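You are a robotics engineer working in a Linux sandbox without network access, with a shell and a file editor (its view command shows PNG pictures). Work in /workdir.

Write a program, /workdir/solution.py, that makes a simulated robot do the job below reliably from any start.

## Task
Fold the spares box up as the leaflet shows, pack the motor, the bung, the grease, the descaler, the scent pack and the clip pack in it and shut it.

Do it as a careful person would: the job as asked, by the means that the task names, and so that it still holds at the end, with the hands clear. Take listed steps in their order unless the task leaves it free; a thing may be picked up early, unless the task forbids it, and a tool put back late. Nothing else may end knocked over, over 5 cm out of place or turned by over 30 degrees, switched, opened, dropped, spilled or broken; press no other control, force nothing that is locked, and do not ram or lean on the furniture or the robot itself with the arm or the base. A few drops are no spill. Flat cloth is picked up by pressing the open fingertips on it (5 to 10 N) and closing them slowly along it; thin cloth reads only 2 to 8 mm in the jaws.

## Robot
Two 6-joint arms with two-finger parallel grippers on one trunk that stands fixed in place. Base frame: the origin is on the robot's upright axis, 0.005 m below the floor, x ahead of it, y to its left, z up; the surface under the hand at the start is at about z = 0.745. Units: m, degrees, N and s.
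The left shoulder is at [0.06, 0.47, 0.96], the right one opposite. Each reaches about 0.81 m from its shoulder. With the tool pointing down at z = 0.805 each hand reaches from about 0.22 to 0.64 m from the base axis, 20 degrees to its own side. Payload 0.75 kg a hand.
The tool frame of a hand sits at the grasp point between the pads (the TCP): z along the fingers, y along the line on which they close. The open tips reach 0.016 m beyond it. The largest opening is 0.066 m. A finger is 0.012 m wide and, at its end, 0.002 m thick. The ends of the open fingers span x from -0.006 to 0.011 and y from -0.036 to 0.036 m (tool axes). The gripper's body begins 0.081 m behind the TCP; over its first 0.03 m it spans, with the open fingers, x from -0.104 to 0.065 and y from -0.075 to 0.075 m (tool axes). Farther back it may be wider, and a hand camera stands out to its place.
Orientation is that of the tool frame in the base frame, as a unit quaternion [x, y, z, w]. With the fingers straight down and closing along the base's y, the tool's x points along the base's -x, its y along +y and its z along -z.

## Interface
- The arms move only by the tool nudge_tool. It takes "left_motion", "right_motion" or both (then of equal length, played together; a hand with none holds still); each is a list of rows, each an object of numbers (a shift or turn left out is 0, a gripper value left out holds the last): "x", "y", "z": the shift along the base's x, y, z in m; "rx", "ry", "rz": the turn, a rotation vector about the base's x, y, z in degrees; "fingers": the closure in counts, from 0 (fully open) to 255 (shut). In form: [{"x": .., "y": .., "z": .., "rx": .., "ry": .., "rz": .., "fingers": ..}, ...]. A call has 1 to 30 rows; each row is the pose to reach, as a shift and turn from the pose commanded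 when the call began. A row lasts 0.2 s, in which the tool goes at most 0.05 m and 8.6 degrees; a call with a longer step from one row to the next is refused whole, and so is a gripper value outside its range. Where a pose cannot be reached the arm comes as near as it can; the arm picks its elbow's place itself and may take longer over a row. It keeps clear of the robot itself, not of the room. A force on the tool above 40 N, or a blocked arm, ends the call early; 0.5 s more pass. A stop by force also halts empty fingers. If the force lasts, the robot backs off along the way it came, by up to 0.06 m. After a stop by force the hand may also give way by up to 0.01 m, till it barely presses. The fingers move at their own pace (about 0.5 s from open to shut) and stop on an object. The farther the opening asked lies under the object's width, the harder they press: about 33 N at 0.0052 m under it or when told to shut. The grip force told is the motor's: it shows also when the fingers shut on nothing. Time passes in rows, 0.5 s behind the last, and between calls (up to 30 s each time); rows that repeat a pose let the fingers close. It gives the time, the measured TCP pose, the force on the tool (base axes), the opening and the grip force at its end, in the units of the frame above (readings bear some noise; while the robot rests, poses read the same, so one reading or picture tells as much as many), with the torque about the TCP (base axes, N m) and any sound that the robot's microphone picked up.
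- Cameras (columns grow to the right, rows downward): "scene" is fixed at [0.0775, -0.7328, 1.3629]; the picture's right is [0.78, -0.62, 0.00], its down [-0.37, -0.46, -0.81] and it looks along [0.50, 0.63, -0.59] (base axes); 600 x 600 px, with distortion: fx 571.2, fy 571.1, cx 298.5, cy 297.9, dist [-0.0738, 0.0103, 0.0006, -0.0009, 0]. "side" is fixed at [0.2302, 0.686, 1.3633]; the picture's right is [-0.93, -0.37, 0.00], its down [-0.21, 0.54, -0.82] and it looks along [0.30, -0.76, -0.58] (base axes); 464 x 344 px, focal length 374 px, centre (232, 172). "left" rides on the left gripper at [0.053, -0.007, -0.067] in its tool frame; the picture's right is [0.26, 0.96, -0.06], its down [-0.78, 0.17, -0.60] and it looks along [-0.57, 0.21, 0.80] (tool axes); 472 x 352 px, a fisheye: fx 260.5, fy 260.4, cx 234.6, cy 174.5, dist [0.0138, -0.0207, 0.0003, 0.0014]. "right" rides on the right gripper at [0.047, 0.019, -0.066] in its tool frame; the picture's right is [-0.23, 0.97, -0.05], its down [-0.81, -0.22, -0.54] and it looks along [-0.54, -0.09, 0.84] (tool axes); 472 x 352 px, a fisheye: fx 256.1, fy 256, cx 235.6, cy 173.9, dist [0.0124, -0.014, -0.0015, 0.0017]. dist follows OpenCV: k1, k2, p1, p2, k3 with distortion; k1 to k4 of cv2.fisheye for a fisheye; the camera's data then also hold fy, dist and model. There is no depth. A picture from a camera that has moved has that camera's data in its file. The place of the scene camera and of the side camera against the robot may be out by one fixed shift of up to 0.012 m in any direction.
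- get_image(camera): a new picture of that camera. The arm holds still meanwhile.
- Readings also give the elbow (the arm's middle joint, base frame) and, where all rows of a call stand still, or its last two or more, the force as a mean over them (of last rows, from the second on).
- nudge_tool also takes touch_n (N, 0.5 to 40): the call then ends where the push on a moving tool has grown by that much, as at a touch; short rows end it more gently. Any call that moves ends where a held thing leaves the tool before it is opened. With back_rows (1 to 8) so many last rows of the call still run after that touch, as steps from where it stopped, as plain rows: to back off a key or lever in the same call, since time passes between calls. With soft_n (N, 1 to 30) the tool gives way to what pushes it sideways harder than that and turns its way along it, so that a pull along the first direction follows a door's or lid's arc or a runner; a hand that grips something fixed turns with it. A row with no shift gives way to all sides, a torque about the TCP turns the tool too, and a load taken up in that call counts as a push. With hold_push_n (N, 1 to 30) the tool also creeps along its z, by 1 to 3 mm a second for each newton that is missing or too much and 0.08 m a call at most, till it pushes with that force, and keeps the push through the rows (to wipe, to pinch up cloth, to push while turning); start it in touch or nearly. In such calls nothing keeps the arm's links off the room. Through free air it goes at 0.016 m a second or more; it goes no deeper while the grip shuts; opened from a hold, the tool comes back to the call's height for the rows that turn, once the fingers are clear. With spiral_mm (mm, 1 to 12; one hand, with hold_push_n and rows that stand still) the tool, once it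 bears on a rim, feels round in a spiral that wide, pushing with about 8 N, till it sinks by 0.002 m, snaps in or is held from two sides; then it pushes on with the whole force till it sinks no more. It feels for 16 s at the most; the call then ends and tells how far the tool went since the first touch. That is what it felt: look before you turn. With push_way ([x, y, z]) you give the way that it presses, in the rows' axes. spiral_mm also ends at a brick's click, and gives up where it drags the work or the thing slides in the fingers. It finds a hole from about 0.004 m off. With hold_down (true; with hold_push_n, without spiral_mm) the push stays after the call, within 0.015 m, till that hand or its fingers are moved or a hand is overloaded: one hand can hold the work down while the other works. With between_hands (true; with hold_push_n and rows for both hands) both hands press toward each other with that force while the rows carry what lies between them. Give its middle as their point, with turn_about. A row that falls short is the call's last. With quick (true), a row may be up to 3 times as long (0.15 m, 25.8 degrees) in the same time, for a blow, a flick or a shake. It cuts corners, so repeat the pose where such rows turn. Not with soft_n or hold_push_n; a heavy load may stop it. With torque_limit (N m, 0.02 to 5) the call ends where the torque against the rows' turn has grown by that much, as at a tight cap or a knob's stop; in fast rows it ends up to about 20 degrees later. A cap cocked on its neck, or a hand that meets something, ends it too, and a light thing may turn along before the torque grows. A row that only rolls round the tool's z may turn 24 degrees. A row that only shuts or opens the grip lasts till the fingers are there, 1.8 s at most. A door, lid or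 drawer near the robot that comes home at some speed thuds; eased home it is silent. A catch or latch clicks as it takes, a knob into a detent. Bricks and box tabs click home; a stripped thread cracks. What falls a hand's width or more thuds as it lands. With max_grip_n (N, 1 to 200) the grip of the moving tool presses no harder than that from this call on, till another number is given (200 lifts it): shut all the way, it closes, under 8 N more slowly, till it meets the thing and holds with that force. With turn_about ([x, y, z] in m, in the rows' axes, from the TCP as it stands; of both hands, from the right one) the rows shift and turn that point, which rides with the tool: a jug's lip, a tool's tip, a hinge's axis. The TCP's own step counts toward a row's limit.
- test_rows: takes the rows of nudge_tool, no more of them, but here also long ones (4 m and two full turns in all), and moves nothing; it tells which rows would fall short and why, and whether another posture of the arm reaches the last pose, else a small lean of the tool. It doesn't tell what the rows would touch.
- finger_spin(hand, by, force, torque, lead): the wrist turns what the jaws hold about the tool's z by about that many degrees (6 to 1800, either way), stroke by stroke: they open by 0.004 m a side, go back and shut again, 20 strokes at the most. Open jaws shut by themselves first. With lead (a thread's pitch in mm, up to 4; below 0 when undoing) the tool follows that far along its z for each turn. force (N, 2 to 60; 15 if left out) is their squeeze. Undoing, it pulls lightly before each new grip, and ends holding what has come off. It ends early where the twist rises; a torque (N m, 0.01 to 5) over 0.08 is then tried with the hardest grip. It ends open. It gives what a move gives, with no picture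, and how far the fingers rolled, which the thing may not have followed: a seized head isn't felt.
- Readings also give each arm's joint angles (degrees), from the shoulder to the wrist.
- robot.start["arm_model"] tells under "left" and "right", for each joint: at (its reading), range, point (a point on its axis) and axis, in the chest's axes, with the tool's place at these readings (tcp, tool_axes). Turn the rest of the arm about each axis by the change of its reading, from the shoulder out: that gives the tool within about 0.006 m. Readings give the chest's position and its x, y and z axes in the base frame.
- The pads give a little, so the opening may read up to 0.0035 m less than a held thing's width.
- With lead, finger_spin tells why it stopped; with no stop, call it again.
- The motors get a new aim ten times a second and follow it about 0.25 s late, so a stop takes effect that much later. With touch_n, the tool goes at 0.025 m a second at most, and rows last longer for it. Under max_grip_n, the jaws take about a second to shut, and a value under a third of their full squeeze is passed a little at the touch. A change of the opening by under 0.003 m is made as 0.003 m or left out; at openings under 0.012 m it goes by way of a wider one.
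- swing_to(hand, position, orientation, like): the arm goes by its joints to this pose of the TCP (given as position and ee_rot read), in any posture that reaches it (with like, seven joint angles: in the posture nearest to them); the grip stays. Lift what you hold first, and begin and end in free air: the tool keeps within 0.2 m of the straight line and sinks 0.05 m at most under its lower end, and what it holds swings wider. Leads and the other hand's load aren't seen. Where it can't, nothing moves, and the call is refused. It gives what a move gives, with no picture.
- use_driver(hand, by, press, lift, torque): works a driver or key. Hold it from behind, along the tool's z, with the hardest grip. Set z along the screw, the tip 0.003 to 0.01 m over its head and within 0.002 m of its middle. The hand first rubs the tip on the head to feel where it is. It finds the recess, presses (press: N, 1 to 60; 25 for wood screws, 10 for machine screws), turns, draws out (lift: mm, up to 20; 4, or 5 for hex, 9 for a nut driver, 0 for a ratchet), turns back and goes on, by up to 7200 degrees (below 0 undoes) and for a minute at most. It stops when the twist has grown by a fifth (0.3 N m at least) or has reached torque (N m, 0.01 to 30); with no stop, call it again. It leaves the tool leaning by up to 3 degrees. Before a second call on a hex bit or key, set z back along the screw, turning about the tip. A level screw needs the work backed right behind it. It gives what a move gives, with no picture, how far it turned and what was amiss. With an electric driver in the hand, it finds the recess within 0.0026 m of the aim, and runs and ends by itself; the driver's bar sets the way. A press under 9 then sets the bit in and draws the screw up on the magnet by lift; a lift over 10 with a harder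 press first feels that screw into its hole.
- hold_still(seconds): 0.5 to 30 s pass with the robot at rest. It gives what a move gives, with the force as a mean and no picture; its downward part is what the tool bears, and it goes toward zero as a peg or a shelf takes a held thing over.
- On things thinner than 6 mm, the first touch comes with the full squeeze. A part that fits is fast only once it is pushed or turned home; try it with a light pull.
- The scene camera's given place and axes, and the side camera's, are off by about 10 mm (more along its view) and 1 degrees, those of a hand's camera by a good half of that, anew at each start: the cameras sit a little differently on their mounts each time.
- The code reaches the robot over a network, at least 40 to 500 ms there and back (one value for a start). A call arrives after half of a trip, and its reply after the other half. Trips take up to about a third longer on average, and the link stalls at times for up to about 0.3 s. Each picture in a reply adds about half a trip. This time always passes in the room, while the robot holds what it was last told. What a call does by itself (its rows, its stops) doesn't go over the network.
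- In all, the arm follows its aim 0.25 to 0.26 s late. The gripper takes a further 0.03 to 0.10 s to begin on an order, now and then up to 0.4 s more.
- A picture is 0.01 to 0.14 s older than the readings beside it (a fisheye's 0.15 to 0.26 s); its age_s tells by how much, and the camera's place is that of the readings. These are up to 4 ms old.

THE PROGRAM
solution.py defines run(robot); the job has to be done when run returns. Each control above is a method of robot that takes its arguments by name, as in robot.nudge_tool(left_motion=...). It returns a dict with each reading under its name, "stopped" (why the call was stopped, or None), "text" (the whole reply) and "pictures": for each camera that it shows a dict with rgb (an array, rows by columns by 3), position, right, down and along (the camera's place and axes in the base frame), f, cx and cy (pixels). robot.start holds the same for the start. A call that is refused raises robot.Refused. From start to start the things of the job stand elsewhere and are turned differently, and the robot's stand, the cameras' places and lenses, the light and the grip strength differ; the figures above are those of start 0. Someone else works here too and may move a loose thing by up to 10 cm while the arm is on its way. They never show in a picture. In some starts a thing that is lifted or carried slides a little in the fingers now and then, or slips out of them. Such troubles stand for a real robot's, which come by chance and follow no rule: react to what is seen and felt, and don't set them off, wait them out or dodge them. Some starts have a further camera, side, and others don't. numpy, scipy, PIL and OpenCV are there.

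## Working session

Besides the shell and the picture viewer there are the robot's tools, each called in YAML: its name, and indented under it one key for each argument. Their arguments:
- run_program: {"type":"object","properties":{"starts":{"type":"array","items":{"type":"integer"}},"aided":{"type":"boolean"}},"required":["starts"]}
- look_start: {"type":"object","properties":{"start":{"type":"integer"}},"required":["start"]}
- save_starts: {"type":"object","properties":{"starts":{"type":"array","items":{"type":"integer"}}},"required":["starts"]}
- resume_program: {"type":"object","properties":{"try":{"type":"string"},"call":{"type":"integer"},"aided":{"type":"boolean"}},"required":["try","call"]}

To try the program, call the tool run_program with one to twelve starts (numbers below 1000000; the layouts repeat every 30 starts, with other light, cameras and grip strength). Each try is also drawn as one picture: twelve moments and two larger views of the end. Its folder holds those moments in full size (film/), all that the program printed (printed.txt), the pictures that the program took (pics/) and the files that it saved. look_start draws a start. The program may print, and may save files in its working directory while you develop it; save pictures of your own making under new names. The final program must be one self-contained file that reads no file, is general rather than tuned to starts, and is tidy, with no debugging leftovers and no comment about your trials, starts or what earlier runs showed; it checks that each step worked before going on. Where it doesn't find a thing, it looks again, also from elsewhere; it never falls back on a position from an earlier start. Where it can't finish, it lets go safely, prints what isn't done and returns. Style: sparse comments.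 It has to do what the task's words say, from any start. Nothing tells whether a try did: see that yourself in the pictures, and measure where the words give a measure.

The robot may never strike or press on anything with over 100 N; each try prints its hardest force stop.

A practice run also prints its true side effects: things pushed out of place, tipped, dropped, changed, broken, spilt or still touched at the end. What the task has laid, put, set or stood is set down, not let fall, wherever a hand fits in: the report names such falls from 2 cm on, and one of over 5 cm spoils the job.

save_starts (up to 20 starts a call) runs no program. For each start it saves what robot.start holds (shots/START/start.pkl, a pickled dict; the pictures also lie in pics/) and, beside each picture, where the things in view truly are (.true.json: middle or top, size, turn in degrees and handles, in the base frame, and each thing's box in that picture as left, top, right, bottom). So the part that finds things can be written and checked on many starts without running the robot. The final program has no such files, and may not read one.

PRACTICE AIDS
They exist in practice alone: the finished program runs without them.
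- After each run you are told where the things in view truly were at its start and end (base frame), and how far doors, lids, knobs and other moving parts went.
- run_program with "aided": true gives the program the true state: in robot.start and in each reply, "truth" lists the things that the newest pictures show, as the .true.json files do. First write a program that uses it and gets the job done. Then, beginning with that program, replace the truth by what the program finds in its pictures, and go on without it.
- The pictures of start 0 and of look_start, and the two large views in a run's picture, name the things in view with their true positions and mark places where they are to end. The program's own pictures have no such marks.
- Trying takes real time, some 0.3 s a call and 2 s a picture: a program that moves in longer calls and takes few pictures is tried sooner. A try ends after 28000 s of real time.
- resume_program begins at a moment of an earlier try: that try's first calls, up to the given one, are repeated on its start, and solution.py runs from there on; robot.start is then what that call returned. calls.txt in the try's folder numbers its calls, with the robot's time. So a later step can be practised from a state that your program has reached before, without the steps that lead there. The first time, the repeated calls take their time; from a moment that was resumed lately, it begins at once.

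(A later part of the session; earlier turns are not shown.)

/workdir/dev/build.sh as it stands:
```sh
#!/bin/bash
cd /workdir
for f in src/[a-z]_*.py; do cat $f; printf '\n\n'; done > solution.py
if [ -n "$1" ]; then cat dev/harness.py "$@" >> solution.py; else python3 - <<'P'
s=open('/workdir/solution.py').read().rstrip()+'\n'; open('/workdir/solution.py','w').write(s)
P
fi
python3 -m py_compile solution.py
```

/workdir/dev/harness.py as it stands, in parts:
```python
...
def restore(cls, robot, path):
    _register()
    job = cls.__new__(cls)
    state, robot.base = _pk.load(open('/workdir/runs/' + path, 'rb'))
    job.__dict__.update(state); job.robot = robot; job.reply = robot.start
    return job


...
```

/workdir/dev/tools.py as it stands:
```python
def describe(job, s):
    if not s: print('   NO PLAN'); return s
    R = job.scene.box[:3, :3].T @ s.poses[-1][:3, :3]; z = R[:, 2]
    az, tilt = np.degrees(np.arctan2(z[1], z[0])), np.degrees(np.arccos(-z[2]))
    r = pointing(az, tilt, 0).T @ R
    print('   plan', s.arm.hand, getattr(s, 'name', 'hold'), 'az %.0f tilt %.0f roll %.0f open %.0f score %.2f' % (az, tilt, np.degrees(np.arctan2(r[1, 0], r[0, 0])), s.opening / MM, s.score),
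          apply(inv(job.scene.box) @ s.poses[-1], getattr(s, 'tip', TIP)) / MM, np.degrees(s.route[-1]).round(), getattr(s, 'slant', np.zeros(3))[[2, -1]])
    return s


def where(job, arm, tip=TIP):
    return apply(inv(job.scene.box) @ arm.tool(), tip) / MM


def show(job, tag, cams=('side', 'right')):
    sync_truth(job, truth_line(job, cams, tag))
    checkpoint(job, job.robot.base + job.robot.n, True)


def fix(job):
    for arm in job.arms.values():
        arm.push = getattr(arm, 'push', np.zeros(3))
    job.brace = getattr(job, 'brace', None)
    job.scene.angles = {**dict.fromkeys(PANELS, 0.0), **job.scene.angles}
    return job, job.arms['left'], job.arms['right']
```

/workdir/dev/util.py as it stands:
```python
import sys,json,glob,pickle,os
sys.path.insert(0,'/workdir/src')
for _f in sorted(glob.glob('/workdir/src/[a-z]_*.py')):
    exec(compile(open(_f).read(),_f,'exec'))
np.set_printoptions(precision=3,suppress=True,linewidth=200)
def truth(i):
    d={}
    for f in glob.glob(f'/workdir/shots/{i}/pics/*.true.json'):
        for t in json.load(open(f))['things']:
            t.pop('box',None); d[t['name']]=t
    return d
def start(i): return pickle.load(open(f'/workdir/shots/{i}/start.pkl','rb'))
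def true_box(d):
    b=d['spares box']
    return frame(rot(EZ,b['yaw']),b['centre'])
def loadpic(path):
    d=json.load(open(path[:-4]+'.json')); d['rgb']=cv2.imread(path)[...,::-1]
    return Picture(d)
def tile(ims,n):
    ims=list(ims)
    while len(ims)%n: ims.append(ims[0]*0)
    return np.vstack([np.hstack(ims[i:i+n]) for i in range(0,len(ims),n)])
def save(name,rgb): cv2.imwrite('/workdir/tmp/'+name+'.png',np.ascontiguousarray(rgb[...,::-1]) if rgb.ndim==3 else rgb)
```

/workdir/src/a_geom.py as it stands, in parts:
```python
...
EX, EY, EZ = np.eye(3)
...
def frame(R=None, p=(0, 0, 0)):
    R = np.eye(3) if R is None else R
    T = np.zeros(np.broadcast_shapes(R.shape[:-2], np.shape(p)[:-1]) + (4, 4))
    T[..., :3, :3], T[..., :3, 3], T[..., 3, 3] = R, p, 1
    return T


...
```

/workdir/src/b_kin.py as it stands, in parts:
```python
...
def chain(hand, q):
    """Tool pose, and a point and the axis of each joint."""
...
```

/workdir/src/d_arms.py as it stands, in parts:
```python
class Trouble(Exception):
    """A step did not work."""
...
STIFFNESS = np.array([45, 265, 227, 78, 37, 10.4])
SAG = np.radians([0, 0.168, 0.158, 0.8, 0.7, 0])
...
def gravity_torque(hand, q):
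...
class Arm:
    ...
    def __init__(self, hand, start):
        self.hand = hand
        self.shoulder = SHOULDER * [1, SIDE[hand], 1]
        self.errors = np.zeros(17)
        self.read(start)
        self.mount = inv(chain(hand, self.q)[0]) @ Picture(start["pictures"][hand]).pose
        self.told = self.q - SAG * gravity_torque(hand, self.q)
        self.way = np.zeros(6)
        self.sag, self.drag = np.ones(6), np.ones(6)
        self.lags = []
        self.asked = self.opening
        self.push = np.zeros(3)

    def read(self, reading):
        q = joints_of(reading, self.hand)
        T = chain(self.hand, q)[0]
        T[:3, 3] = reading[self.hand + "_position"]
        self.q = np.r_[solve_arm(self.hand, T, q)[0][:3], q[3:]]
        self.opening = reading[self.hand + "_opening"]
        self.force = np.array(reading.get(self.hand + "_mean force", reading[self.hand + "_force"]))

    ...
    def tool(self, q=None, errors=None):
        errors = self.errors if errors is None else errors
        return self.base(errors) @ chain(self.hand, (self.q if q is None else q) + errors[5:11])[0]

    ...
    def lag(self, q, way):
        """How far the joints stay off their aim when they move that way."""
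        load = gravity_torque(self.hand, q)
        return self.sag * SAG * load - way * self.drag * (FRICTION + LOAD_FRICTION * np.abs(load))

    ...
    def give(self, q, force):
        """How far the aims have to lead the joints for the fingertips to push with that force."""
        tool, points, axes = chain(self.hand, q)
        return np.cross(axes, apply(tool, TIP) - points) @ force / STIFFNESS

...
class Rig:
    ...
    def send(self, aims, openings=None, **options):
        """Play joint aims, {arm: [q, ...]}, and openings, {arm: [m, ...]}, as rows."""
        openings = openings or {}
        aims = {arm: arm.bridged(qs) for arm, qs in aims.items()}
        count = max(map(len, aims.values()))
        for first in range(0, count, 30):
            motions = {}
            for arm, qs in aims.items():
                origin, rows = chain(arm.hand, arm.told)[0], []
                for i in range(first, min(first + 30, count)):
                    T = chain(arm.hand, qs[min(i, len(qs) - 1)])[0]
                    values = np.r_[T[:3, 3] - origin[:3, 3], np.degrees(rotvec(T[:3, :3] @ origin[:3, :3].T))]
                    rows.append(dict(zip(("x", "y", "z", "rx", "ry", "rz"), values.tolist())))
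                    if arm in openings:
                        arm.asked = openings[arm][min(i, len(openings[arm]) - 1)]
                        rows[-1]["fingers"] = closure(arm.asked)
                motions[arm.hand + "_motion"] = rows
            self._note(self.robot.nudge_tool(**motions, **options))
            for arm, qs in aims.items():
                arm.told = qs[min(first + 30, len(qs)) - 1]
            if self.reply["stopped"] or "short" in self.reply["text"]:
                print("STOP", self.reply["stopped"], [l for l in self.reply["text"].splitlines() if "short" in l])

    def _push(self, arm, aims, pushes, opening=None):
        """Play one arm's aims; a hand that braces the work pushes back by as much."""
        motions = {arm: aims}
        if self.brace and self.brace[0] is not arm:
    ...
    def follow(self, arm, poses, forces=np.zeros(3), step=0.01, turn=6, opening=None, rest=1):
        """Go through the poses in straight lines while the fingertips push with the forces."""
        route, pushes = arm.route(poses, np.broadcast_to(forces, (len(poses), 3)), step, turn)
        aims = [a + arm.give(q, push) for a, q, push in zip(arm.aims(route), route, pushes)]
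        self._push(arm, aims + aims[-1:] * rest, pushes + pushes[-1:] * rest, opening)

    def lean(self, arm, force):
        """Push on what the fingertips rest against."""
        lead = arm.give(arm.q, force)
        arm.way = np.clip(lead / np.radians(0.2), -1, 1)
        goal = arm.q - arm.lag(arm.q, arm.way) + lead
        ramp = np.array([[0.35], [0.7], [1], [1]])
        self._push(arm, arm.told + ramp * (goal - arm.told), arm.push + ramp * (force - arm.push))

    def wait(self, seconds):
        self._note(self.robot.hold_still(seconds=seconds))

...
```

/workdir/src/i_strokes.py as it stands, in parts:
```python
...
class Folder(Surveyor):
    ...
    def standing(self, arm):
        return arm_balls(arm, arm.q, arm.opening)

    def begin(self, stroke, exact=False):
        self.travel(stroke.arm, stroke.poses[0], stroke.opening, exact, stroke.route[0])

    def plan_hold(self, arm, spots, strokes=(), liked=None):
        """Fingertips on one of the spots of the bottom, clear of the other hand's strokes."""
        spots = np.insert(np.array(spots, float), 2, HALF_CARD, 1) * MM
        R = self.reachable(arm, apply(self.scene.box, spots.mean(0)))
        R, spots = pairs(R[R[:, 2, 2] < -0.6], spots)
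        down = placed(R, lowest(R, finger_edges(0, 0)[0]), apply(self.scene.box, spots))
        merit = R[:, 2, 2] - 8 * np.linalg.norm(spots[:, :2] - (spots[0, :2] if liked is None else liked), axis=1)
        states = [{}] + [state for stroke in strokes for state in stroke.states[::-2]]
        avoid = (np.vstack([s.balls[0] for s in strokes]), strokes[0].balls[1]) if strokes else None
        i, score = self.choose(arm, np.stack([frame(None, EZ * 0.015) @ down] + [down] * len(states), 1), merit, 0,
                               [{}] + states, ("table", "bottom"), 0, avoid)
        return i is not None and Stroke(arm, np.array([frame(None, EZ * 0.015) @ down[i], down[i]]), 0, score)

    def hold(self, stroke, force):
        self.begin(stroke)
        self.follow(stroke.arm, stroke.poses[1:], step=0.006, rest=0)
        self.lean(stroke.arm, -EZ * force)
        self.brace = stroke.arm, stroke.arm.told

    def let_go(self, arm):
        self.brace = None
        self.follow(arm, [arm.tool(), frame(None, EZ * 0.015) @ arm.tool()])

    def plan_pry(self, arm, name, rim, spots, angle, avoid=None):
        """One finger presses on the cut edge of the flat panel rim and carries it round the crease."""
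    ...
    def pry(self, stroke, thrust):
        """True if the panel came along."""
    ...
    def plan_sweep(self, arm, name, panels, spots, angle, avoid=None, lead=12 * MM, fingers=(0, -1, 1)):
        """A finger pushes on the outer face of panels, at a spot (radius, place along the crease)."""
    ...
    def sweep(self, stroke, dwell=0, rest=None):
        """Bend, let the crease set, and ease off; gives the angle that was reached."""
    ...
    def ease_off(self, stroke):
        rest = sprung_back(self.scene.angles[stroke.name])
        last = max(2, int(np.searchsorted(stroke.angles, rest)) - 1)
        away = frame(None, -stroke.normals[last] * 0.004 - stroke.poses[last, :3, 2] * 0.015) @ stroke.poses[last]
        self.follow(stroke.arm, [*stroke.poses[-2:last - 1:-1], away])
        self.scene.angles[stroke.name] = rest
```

```bash
cd /workdir && python3 - <<'E'
p='src/d_arms.py'; s=open(p).read()
s=s.replace('''    def lean(self, arm, force):
        """Push on what the fingertips rest against."""
        lead = arm.give(arm.q, force)
        arm.way = np.clip(lead / np.radians(0.2), -1, 1)
''','''    def lean(self, arm, force, firm=1.0):
        """Push on what the fingertips rest against; firm is the share of the joints' friction that is added."""
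        lead = arm.give(arm.q, force)
        arm.way = firm * np.clip(lead / np.radians(0.2), -1, 1)
''')
s=s.replace('''        self.told = self.q - SAG * gravity_torque(hand, self.q)
        self.way = np.zeros(6)
        self.sag, self.drag = np.ones(6), np.ones(6)
        self.lags = []
        self.asked = self.opening
        self.push = np.zeros(3)
''','''        self.sag, self.drag = np.ones(6), np.ones(6)
        self.lags = []
        self.asked = self.opening
        self.guess_told()

    def guess_told(self):
        """Work out the joints' aims from the motors' torque."""
        self.way, self.push = np.zeros(6), np.zeros(3)
        _, points, axes = chain(self.hand, self.q)
        self.told = self.q - self.lag(self.q, self.way) - np.cross(axes, points[3] - points) @ self.force / STIFFNESS
''')
s=s.replace('''            if self.reply["stopped"] or "short" in self.reply["text"]:
                print("STOP", self.reply["stopped"], [l for l in self.reply["text"].splitlines() if "short" in l])
''','''            if self.reply["stopped"] or "short" in self.reply["text"]:
                for arm in aims:
                    arm.guess_told()
                self.brace = None
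                raise Trouble(self.reply["stopped"] or "a move fell short" + self.reply["text"][-400:])
''')
open(p,'w').write(s)
p='src/i_strokes.py'; s=open(p).read()
s=s.replace("self.lean(stroke.arm, -EZ * force)","self.lean(stroke.arm, -EZ * force, 0.3)")
s=s.replace("def plan_hold(self, arm, spots, strokes=(), liked=None):","def plan_hold(self, arm, spots, strokes=()):").replace("spots[:, :2] - (spots[0, :2] if liked is None else liked), axis=1)","spots - spots[0], axis=1)")
s=s.replace("""        self.begin(stroke)
        self.follow(stroke.arm, stroke.poses[1:], step=0.006""","""        self.let_go()
        self.begin(stroke)
        self.follow(stroke.arm, stroke.poses[1:], step=0.006""")
s=s.replace('''    def let_go(self, arm):
        self.brace = None
        self.follow(arm, [arm.tool(), frame(None, EZ * 0.015) @ arm.tool()])
''','''    def let_go(self):
        if self.brace:
            arm, self.brace = self.brace[0], None
            self.follow(arm, [arm.tool(), frame(None, EZ * 0.015) @ arm.tool()], rest=0)
''')
open(p,'w').write(s)
E
cat > dev/e9.py <<'E'
def experiment(robot):
    job, L, R = fix(restore(Folder, robot, '007_start21/ck_cal.pkl'))
    group = lambda s: [('side', s), ('front ear', s), ('back ear', s)]
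    for s in (1, -1):
        st = describe(job, job.plan_pry(R, ('side', s), ('side', s), [s * 40, s * 60], 62))
        h = describe(job, job.plan_hold(L, [(-s * 50, y) for y in (-40, -20, 0, 20)], [st]))
        job.let_go()
        if s < 0: job.begin(h)
        job.hold(h, 15)
        job.pry(st, 9)
        show(job, 'pried')
    plans = [job.plan_sweep(R, ('side', s), group(s), [(44, s * 30), (44, s * 60)], 136) for s in (1, -1)]
    job.hold(describe(job, job.plan_hold(L, [(0, 20), (0, 45), (0, 68)], plans)), 15)
    for s in (-1, 1):
        st = describe(job, job.plan_sweep(R, ('side', s), group(s), [(44, s * 30), (44, s * 60)], 136, job.standing(L)))
        job.sweep(st, 0 if s > 0 else 30)
        if s < 0: job.wait(30)
        else:
            job.follow(R, st.poses[-1:], st.normals[-1] * 9)
        show(job, 'bent', ('right',))
        job.ease_off(st)
        show(job, 'free')
    for s, a in ((1, 120), (-1, 155)):
        n = ('front ear', s)
        st = describe(job, job.plan_sweep(R, n, [n], [(40, -s * 128), (32, -s * 128)], a, job.standing(L)))
        job.sweep(st)
        show(job, 'bent', ('right',))
        job.ease_off(st)
        show(job, 'free')
E
dev/build.sh dev/tools.py dev/e9.py; python3 dev/dry.py 007_start21 51 | cut -c1-150 | grep -v "box None"
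```

```text
   plan right ('side', 1) az 98 tilt 30 roll -165 open 66 score -0.59 [116.6 -60.   44.9] [ 36.  47.  69.  35.  50. 117.] [0. 0.]
   plan left hold az -109 tilt 50 roll 30 open 0 score -0.79 [-51.7 -42.2   6.3] [-46.  52.  81. -66.  50. 149.] [0. 0.]
pry ('side', 1) [-0.   0.1  0.1] [-0.2 -2.   0.1]
   plan right ('side', -1) az -49 tilt 10 roll -135 open 66 score -0.10 [-116.6  -40.    44.9] [ 64.  43.  72.  -7.  67. -17.] [0. 0.]
   plan left hold az -84 tilt 50 roll 0 open 0 score -1.02 [ 50.3 -22.4   6.1] [-41.  53.  78. -73.  36. 111.] [0. 0.]
pry ('side', -1) [-0.  -0.1 -0.1] [ 0.1 -1.8 -0.2]
   plan left hold az -102 tilt 40 roll 0 open 0 score -0.85 [-0.7 16.9  5.6] [-41.  48.  83. -52.  46. 107.] [0. 0.]
   plan right ('side', -1) az 93 tilt 60 roll -15 open 66 score -1.82 [-64.2 -60.   34.9] [ 38.  38. 111. -71. -47.  19.] [1. 0.]
  !! posture right -0.48 [ 50.1  38.1 124.1 -47.1 -50.7  -1. ]
  !! gaps right 112 4
sweep ('side', -1) 136 [ 1.8 -0.1 -1.9]
   plan right ('side', 1) az 102 tilt 50 roll 15 open 66 score -1.41 [ 63.6 -60.   34.3] [  33.   44.   90.   72.   47. -103.] [0.7 0. ]
  !! posture right -0.59 [ 27.4  60.2  59.5  62.3  56.4 -91.9]
sweep ('side', 1) 136 [-1.8  0.1 -1.9]
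   plan right ('front ear', 1) az 114 tilt 20 roll -150 open 66 score -0.13 [ 68.5 -68.9  42.4] [ 40.  44.  73.  25.  57. 128.] [0.  0.1]
sweep ('front ear', 1) 120 [ 0.6  0.9 -0.1]
   plan right ('front ear', -1) az 86 tilt 20 roll 180 open 66 score -0.14 [-81.5 -51.3  39.5] [ 51.  33.  96.  21.  33. 133.] [0.1 0.1]
sweep ('front ear', -1) 155 [-0.9  0.5 -0.2]
real time 3
```

resume_program:
  try: "007_start21"
  call: 51
  aided: true

```text
start 21: the program ran to its end; ended at 237 s after 34 calls; force stops 0; side effects: spares is still touched; picture: runs/018_start21/film.png
truly, at the start (base frame, m): spares box middle [0.398, 0.012, 0.747], turned -2.0 degrees; motor middle [0.555, 0.48, 0.76], turned 17.0 degrees; spares box inside top [0.398, 0.013, 0.748], turned -2.0 degrees; bung middle [0.4, 0.423, 0.756], turned 64.0 degrees; grease middle [0.532, -0.232, 0.756], turned 166.0 degrees; descaler middle [0.581, 0.314, 0.757], turned 69.0 degrees; scent pack middle [0.711, -0.208, 0.758], turned 161.0 degrees; clip pack middle [0.424, -0.312, 0.754], turned -153.0 degrees; spares box wall top middle [0.392, -0.124, 0.747], turned to -0.0 degrees (shut 90.0, open 0.0); spares box front wall middle [0.393, -0.096, 0.747], turned to -0.0 degrees (shut 90.0, open 0.0); spares box left front ear middle [0.277, -0.091, 0.747], turned to -0.0 degrees (shut 90.0, open 0.0); spares box inner wall middle [0.391, -0.153, 0.747], turned to -0.0 degrees (shut 90.0, open 0.0); spares box left side middle [0.28, 0.016, 0.747], turned to -0.0 degrees (shut 90.0, open 0.0); spares box left back ear middle [0.285, 0.123, 0.747], turned to 0.0 degrees (shut 90.0, open 0.0); spares box left lid wing middle [0.299, 0.228, 0.747], turned to 0.0 degrees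 (shut 90.0, open 0.0); spares box right front ear middle [0.51, -0.1, 0.747], turned to -0.0 degrees (shut 90.0, open 0.0)
truly, at the end (base frame, m): spares box middle [0.399, 0.023, 0.747], turned -1.0 degrees; motor middle [0.555, 0.48, 0.76], turned 17.0 degrees; spares box inside top [0.399, 0.025, 0.748], turned -1.0 degrees; bung middle [0.4, 0.423, 0.756], turned 64.0 degrees; grease middle [0.532, -0.232, 0.756], turned 166.0 degrees; descaler middle [0.581, 0.314, 0.757], turned 69.0 degrees; scent pack middle [0.711, -0.208, 0.758], turned 161.0 degrees; clip pack middle [0.424, -0.312, 0.754], turned -153.0 degrees; spares box left side middle [0.281, 0.025, 0.747], turned to -0.0 degrees (shut 90.0, open 0.0); spares box front wall middle [0.397, -0.084, 0.747], turned to 0.3 degrees (shut 90.0, open 0.0); spares box wall top middle [0.396, -0.113, 0.747], turned to -0.0 degrees (shut 90.0, open 0.0); spares box left front ear middle [0.28, -0.082, 0.747], turned to 0.1 degrees (shut 90.0, open 0.0); spares box right side middle [0.516, 0.021, 0.747], turned to 0.2 degrees (shut 90.0, open 0.0); spares box inner wall middle [0.395, -0.141, 0.747], turned to -0.0 degrees (shut 90.0, open 0.0); spares box right front ear middle [0.514, -0.086, 0.747], turned to 0.4 degrees (shut 90.0, open 0.0); spares box left back ear middle [0.283, 0.132, 0.747], turned to 0.4 degrees (shut 90.0, open 0.0)
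truly, parts that move: spares box wall top turns from 90 (shut) to 0 (open) degrees: -0 at the start, -0 to -0 on the way, -0 at the end; spares box front wall turns from 90 (shut) to 0 (open) degrees: -0 at the start, -0 to 0.3 on the way, 0.3 at the end; spares box left front ear turns from 90 (shut) to 0 (open) degrees: -0 at the start, -0 to 0.1 on the way, 0.1 at the end; spares box inner wall turns from 90 (shut) to 0 (open) degrees: -0 at the start, -0 to -0 on the way, -0 at the end; spares box left side turns from 90 (shut) to 0 (open) degrees: -0 at the start, -4.4 to -0 on the way, -0 at the end; spares box left back ear turns from 90 (shut) to 0 (open) degrees: 0 at the start, 0 to 0.4 on the way, 0.4 at the end; spares box left lid wing turns from 90 (shut) to 0 (open) degrees: 0 at the start, 0 to 0 on the way, 0 at the end; spares box right front ear turns from 90 (shut) to 0 (open) degrees: -0 at the start, -0 to 0.4 on the way, 0.4 at the end
   plan right ('side', 1) az 98 tilt 30 roll -165 open 66 score -0.59 [116.6 -60.   44.9] [ 36.  47.  69.  35.  50. 117.] [0. 0.]
   plan left hold az -109 tilt 50 roll 30 open 0 score -0.79 [-51.7 -42.2   6.3] [-46.  52.  81. -66.  50. 149.] [0. 0.]
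pry ('side', 1) [-56.1  43.4 -23.1] [-8.5  1.6 -0.1]
pried #66 box (([-39.4,22.2,1.4]),-3,0) 
   plan right ('side', -1) az 118 tilt 50 roll -15 open 66 score -6.27 [-116.6  -40.    44.9] [  52.   36.  102.   80.   42. -138.] [0. 0.]
   plan left hold az -93 tilt 50 roll 0 open 0 score -0.85 [ 49.9 -42.4   6.1] [-43.  53.  79. -69.  44. 115.] [0. 0.]
pry ('side', -1) [-37.9  16.  -21.4] [-15.3  -9.1  -3. ]
pried #85 box (([39.6,0.6,1.4]),6,0) 
Traceback (most recent call last):
  File "solution.py", line 1154, in run
    experiment(r)
    ~~~~~~~~~~^^^
  File "solution.py", line 1249, in experiment
    job.hold(describe(job, job.plan_hold(L, [(0, 20), (0, 45), (0, 68)], plans)), 15)
                           ~~~~~~~~~~~~~^^^^^^^^^^^^^^^^^^^^^^^^^^^^^^^^^^^^^^^
  File "solution.py", line 983, in plan_hold
    states = [{}] + [state for stroke in strokes for state in stroke.states[::-2]]
                                                              ^^^^^^^^^^^^^
AttributeError: 'NoneType' object has no attribute 'states'

real time 98
```

```bash
cd /workdir && cat > dev/lg.py <<'E'
exec(open('/workdir/dev/util.py').read())
log=pickle.load(open(glob.glob('/workdir/runs/%s*/log.pkl'%sys.argv[1])[0],'rb'))
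a,b=int(sys.argv[2]),int(sys.argv[3])
for i,(name,kw,r) in list(enumerate(log))[a:b]:
    if 'left_position' in r: print(i,*[x for h in ('left','right') for x in ((np.array(r[h+'_position'])*1000).round(1),r[h+'_force'],round(r[h+'_opening']*1000,1))],[l[:80] for l in r['text'].splitlines() if not l.startswith(('left','right','time','chest'))] or '')
E
python3 dev/lg.py 018 2 32
```

```text
2 [337.6 -19.5 758.9] [-4.5, 3.8, 3.4] 0.0 [ 344.4 -412.1  978.3] [0.6, 0.8, -3.6] 65.9 
3 [339.3 -20.  758.4] [-0.1, 1.7, 15.3] 0.0 [ 344.4 -412.1  978.3] [1.0, 1.1, -4.4] 65.9 
4 [339.3 -20.1 758.4] [-1.8, 1.5, 15.2] 0.0 [516.1 -53.9 783.8] [-8.6, -5.9, 3.0] 65.9 
5 [339.3 -20.1 758.4] [-1.1, 1.6, 16.1] 0.0 [517.  -53.8 782.7] [-10.3, -6.4, 2.6] 65.9 
6 [339.3 -20.1 758.4] [-0.8, 1.3, 16.1] 0.0 [517.2 -55.4 782.7] [11.6, 8.7, -3.8] 65.9 
7 [339.4 -20.1 758.4] [-0.6, 1.6, 15.9] 0.0 [517.4 -54.2 784.2] [-10.2, -6.4, 3.5] 65.9 
8 [339.4 -20.1 758.4] [-0.4, 1.7, 15.7] 0.0 [516.7 -54.7 770.7] [-2.7, -3.1, 7.2] 65.9 
9 [339.5 -20.1 758.4] [-0.6, 0.6, 14.5] 0.0 [516.8 -54.8 770.5] [-5.2, -3.8, 7.7] 65.9 
10 [362.7  -9.9 759.2] [-1.5, 1.6, 15.5] 0.0 [508.  -55.4 771.3] [13.4, 2.6, -2.2] 65.9 
11 [391.    2.7 759. ] [-3.0, 0.6, 14.2] 0.0 [501.9 -54.4 771.7] [14.1, -2.1, 5.9] 65.9 
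12 [401.1   8.2 758.9] [-1.0, 1.8, 12.5] 0.0 [412.1 -28.6 790.3] [6.9, 7.7, -4.0] 65.9 
13 [345.8 -19.1 758.7] [2.6, -3.0, 12.3] 0.0 [496.6 -53.2 813.5] [-9.8, -6.4, 1.5] 65.9 
16 [345.  -18.9 773.5] [5.6, -7.2, -5.8] 0.0 [496.6 -53.2 813.5] [-10.3, -6.9, 1.4] 65.9 
17 [395.8 -12.1 772.3] [-5.1, 4.6, 3.5] 0.0 [496.7 -53.2 813.5] [-9.2, -6.4, 1.4] 65.9 
18 [397.1 -15.2 779.8] [6.8, -4.5, -4.5] 0.0 [496.7 -53.2 813.5] [-9.2, -6.3, 1.4] 65.9 
19 [395.6 -13.5 759.6] [-5.6, 5.3, 4.6] 0.0 [496.7 -53.2 813.5] [-10.0, -6.5, 1.5] 65.9 
20 [398.6 -13.4 759.4] [0.7, -0.6, 14.1] 0.0 [496.7 -53.2 813.5] [-8.6, -6.4, 1.0] 65.9 
21 [398.6 -13.4 759.4] [1.7, -0.9, 13.2] 0.0 [315.9 -77.  952.5] [0.1, -0.8, 2.7] 65.9 
22 [398.6 -13.4 759.4] [1.1, -0.3, 14.0] 0.0 [247.3   9.7 809.3] [1.0, 0.4, 2.4] 65.9 
23 [398.6 -13.4 759.4] [0.8, -0.2, 13.7] 0.0 [237.5  14.2 784.1] [-0.6, -1.0, 3.4] 65.9 
24 [398.6 -13.4 759.4] [1.1, 0.1, 14.2] 0.0 [237.3  13.2 783.5] [1.1, 3.3, -3.8] 65.9 
25 [398.6 -13.4 759.4] [0.6, 0.4, 13.8] 0.0 [238.   14.5 785.7] [-0.4, 0.0, -3.0] 65.9 
26 [398.6 -13.4 759.4] [0.3, 1.0, 14.2] 0.0 [239.7  14.5 786.2] [-4.2, -4.8, 3.5] 65.9 
27 [398.6 -13.4 759.4] [0.3, 0.3, 13.4] 0.0 [239.3  14.1 770.9] [-1.8, -4.6, 4.4] 65.9 
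28 [398.6 -13.4 759.4] [0.1, -0.8, 13.5] 0.0 [238.2  12.  766.6] [0.6, 0.7, 2.1] 65.9 
29 [374.4 -25.5 759.4] [0.4, 0.4, 16.9] 0.0 [244.3  10.6 762.5] [-11.7, -2.9, 4.5] 65.9 
30 [345.5 -37.5 759.1] [0.6, 0.7, 16.0] 0.0 [260.2   7.4 762.4] [-15.2, -1.0, 2.5] 65.9 
31 [367.8 -26.6 759.3] [7.7, 1.5, 14.5] 0.0 [316.9 -20.6 781.8] [-9.8, -2.7, -5.7] 64.4 
```

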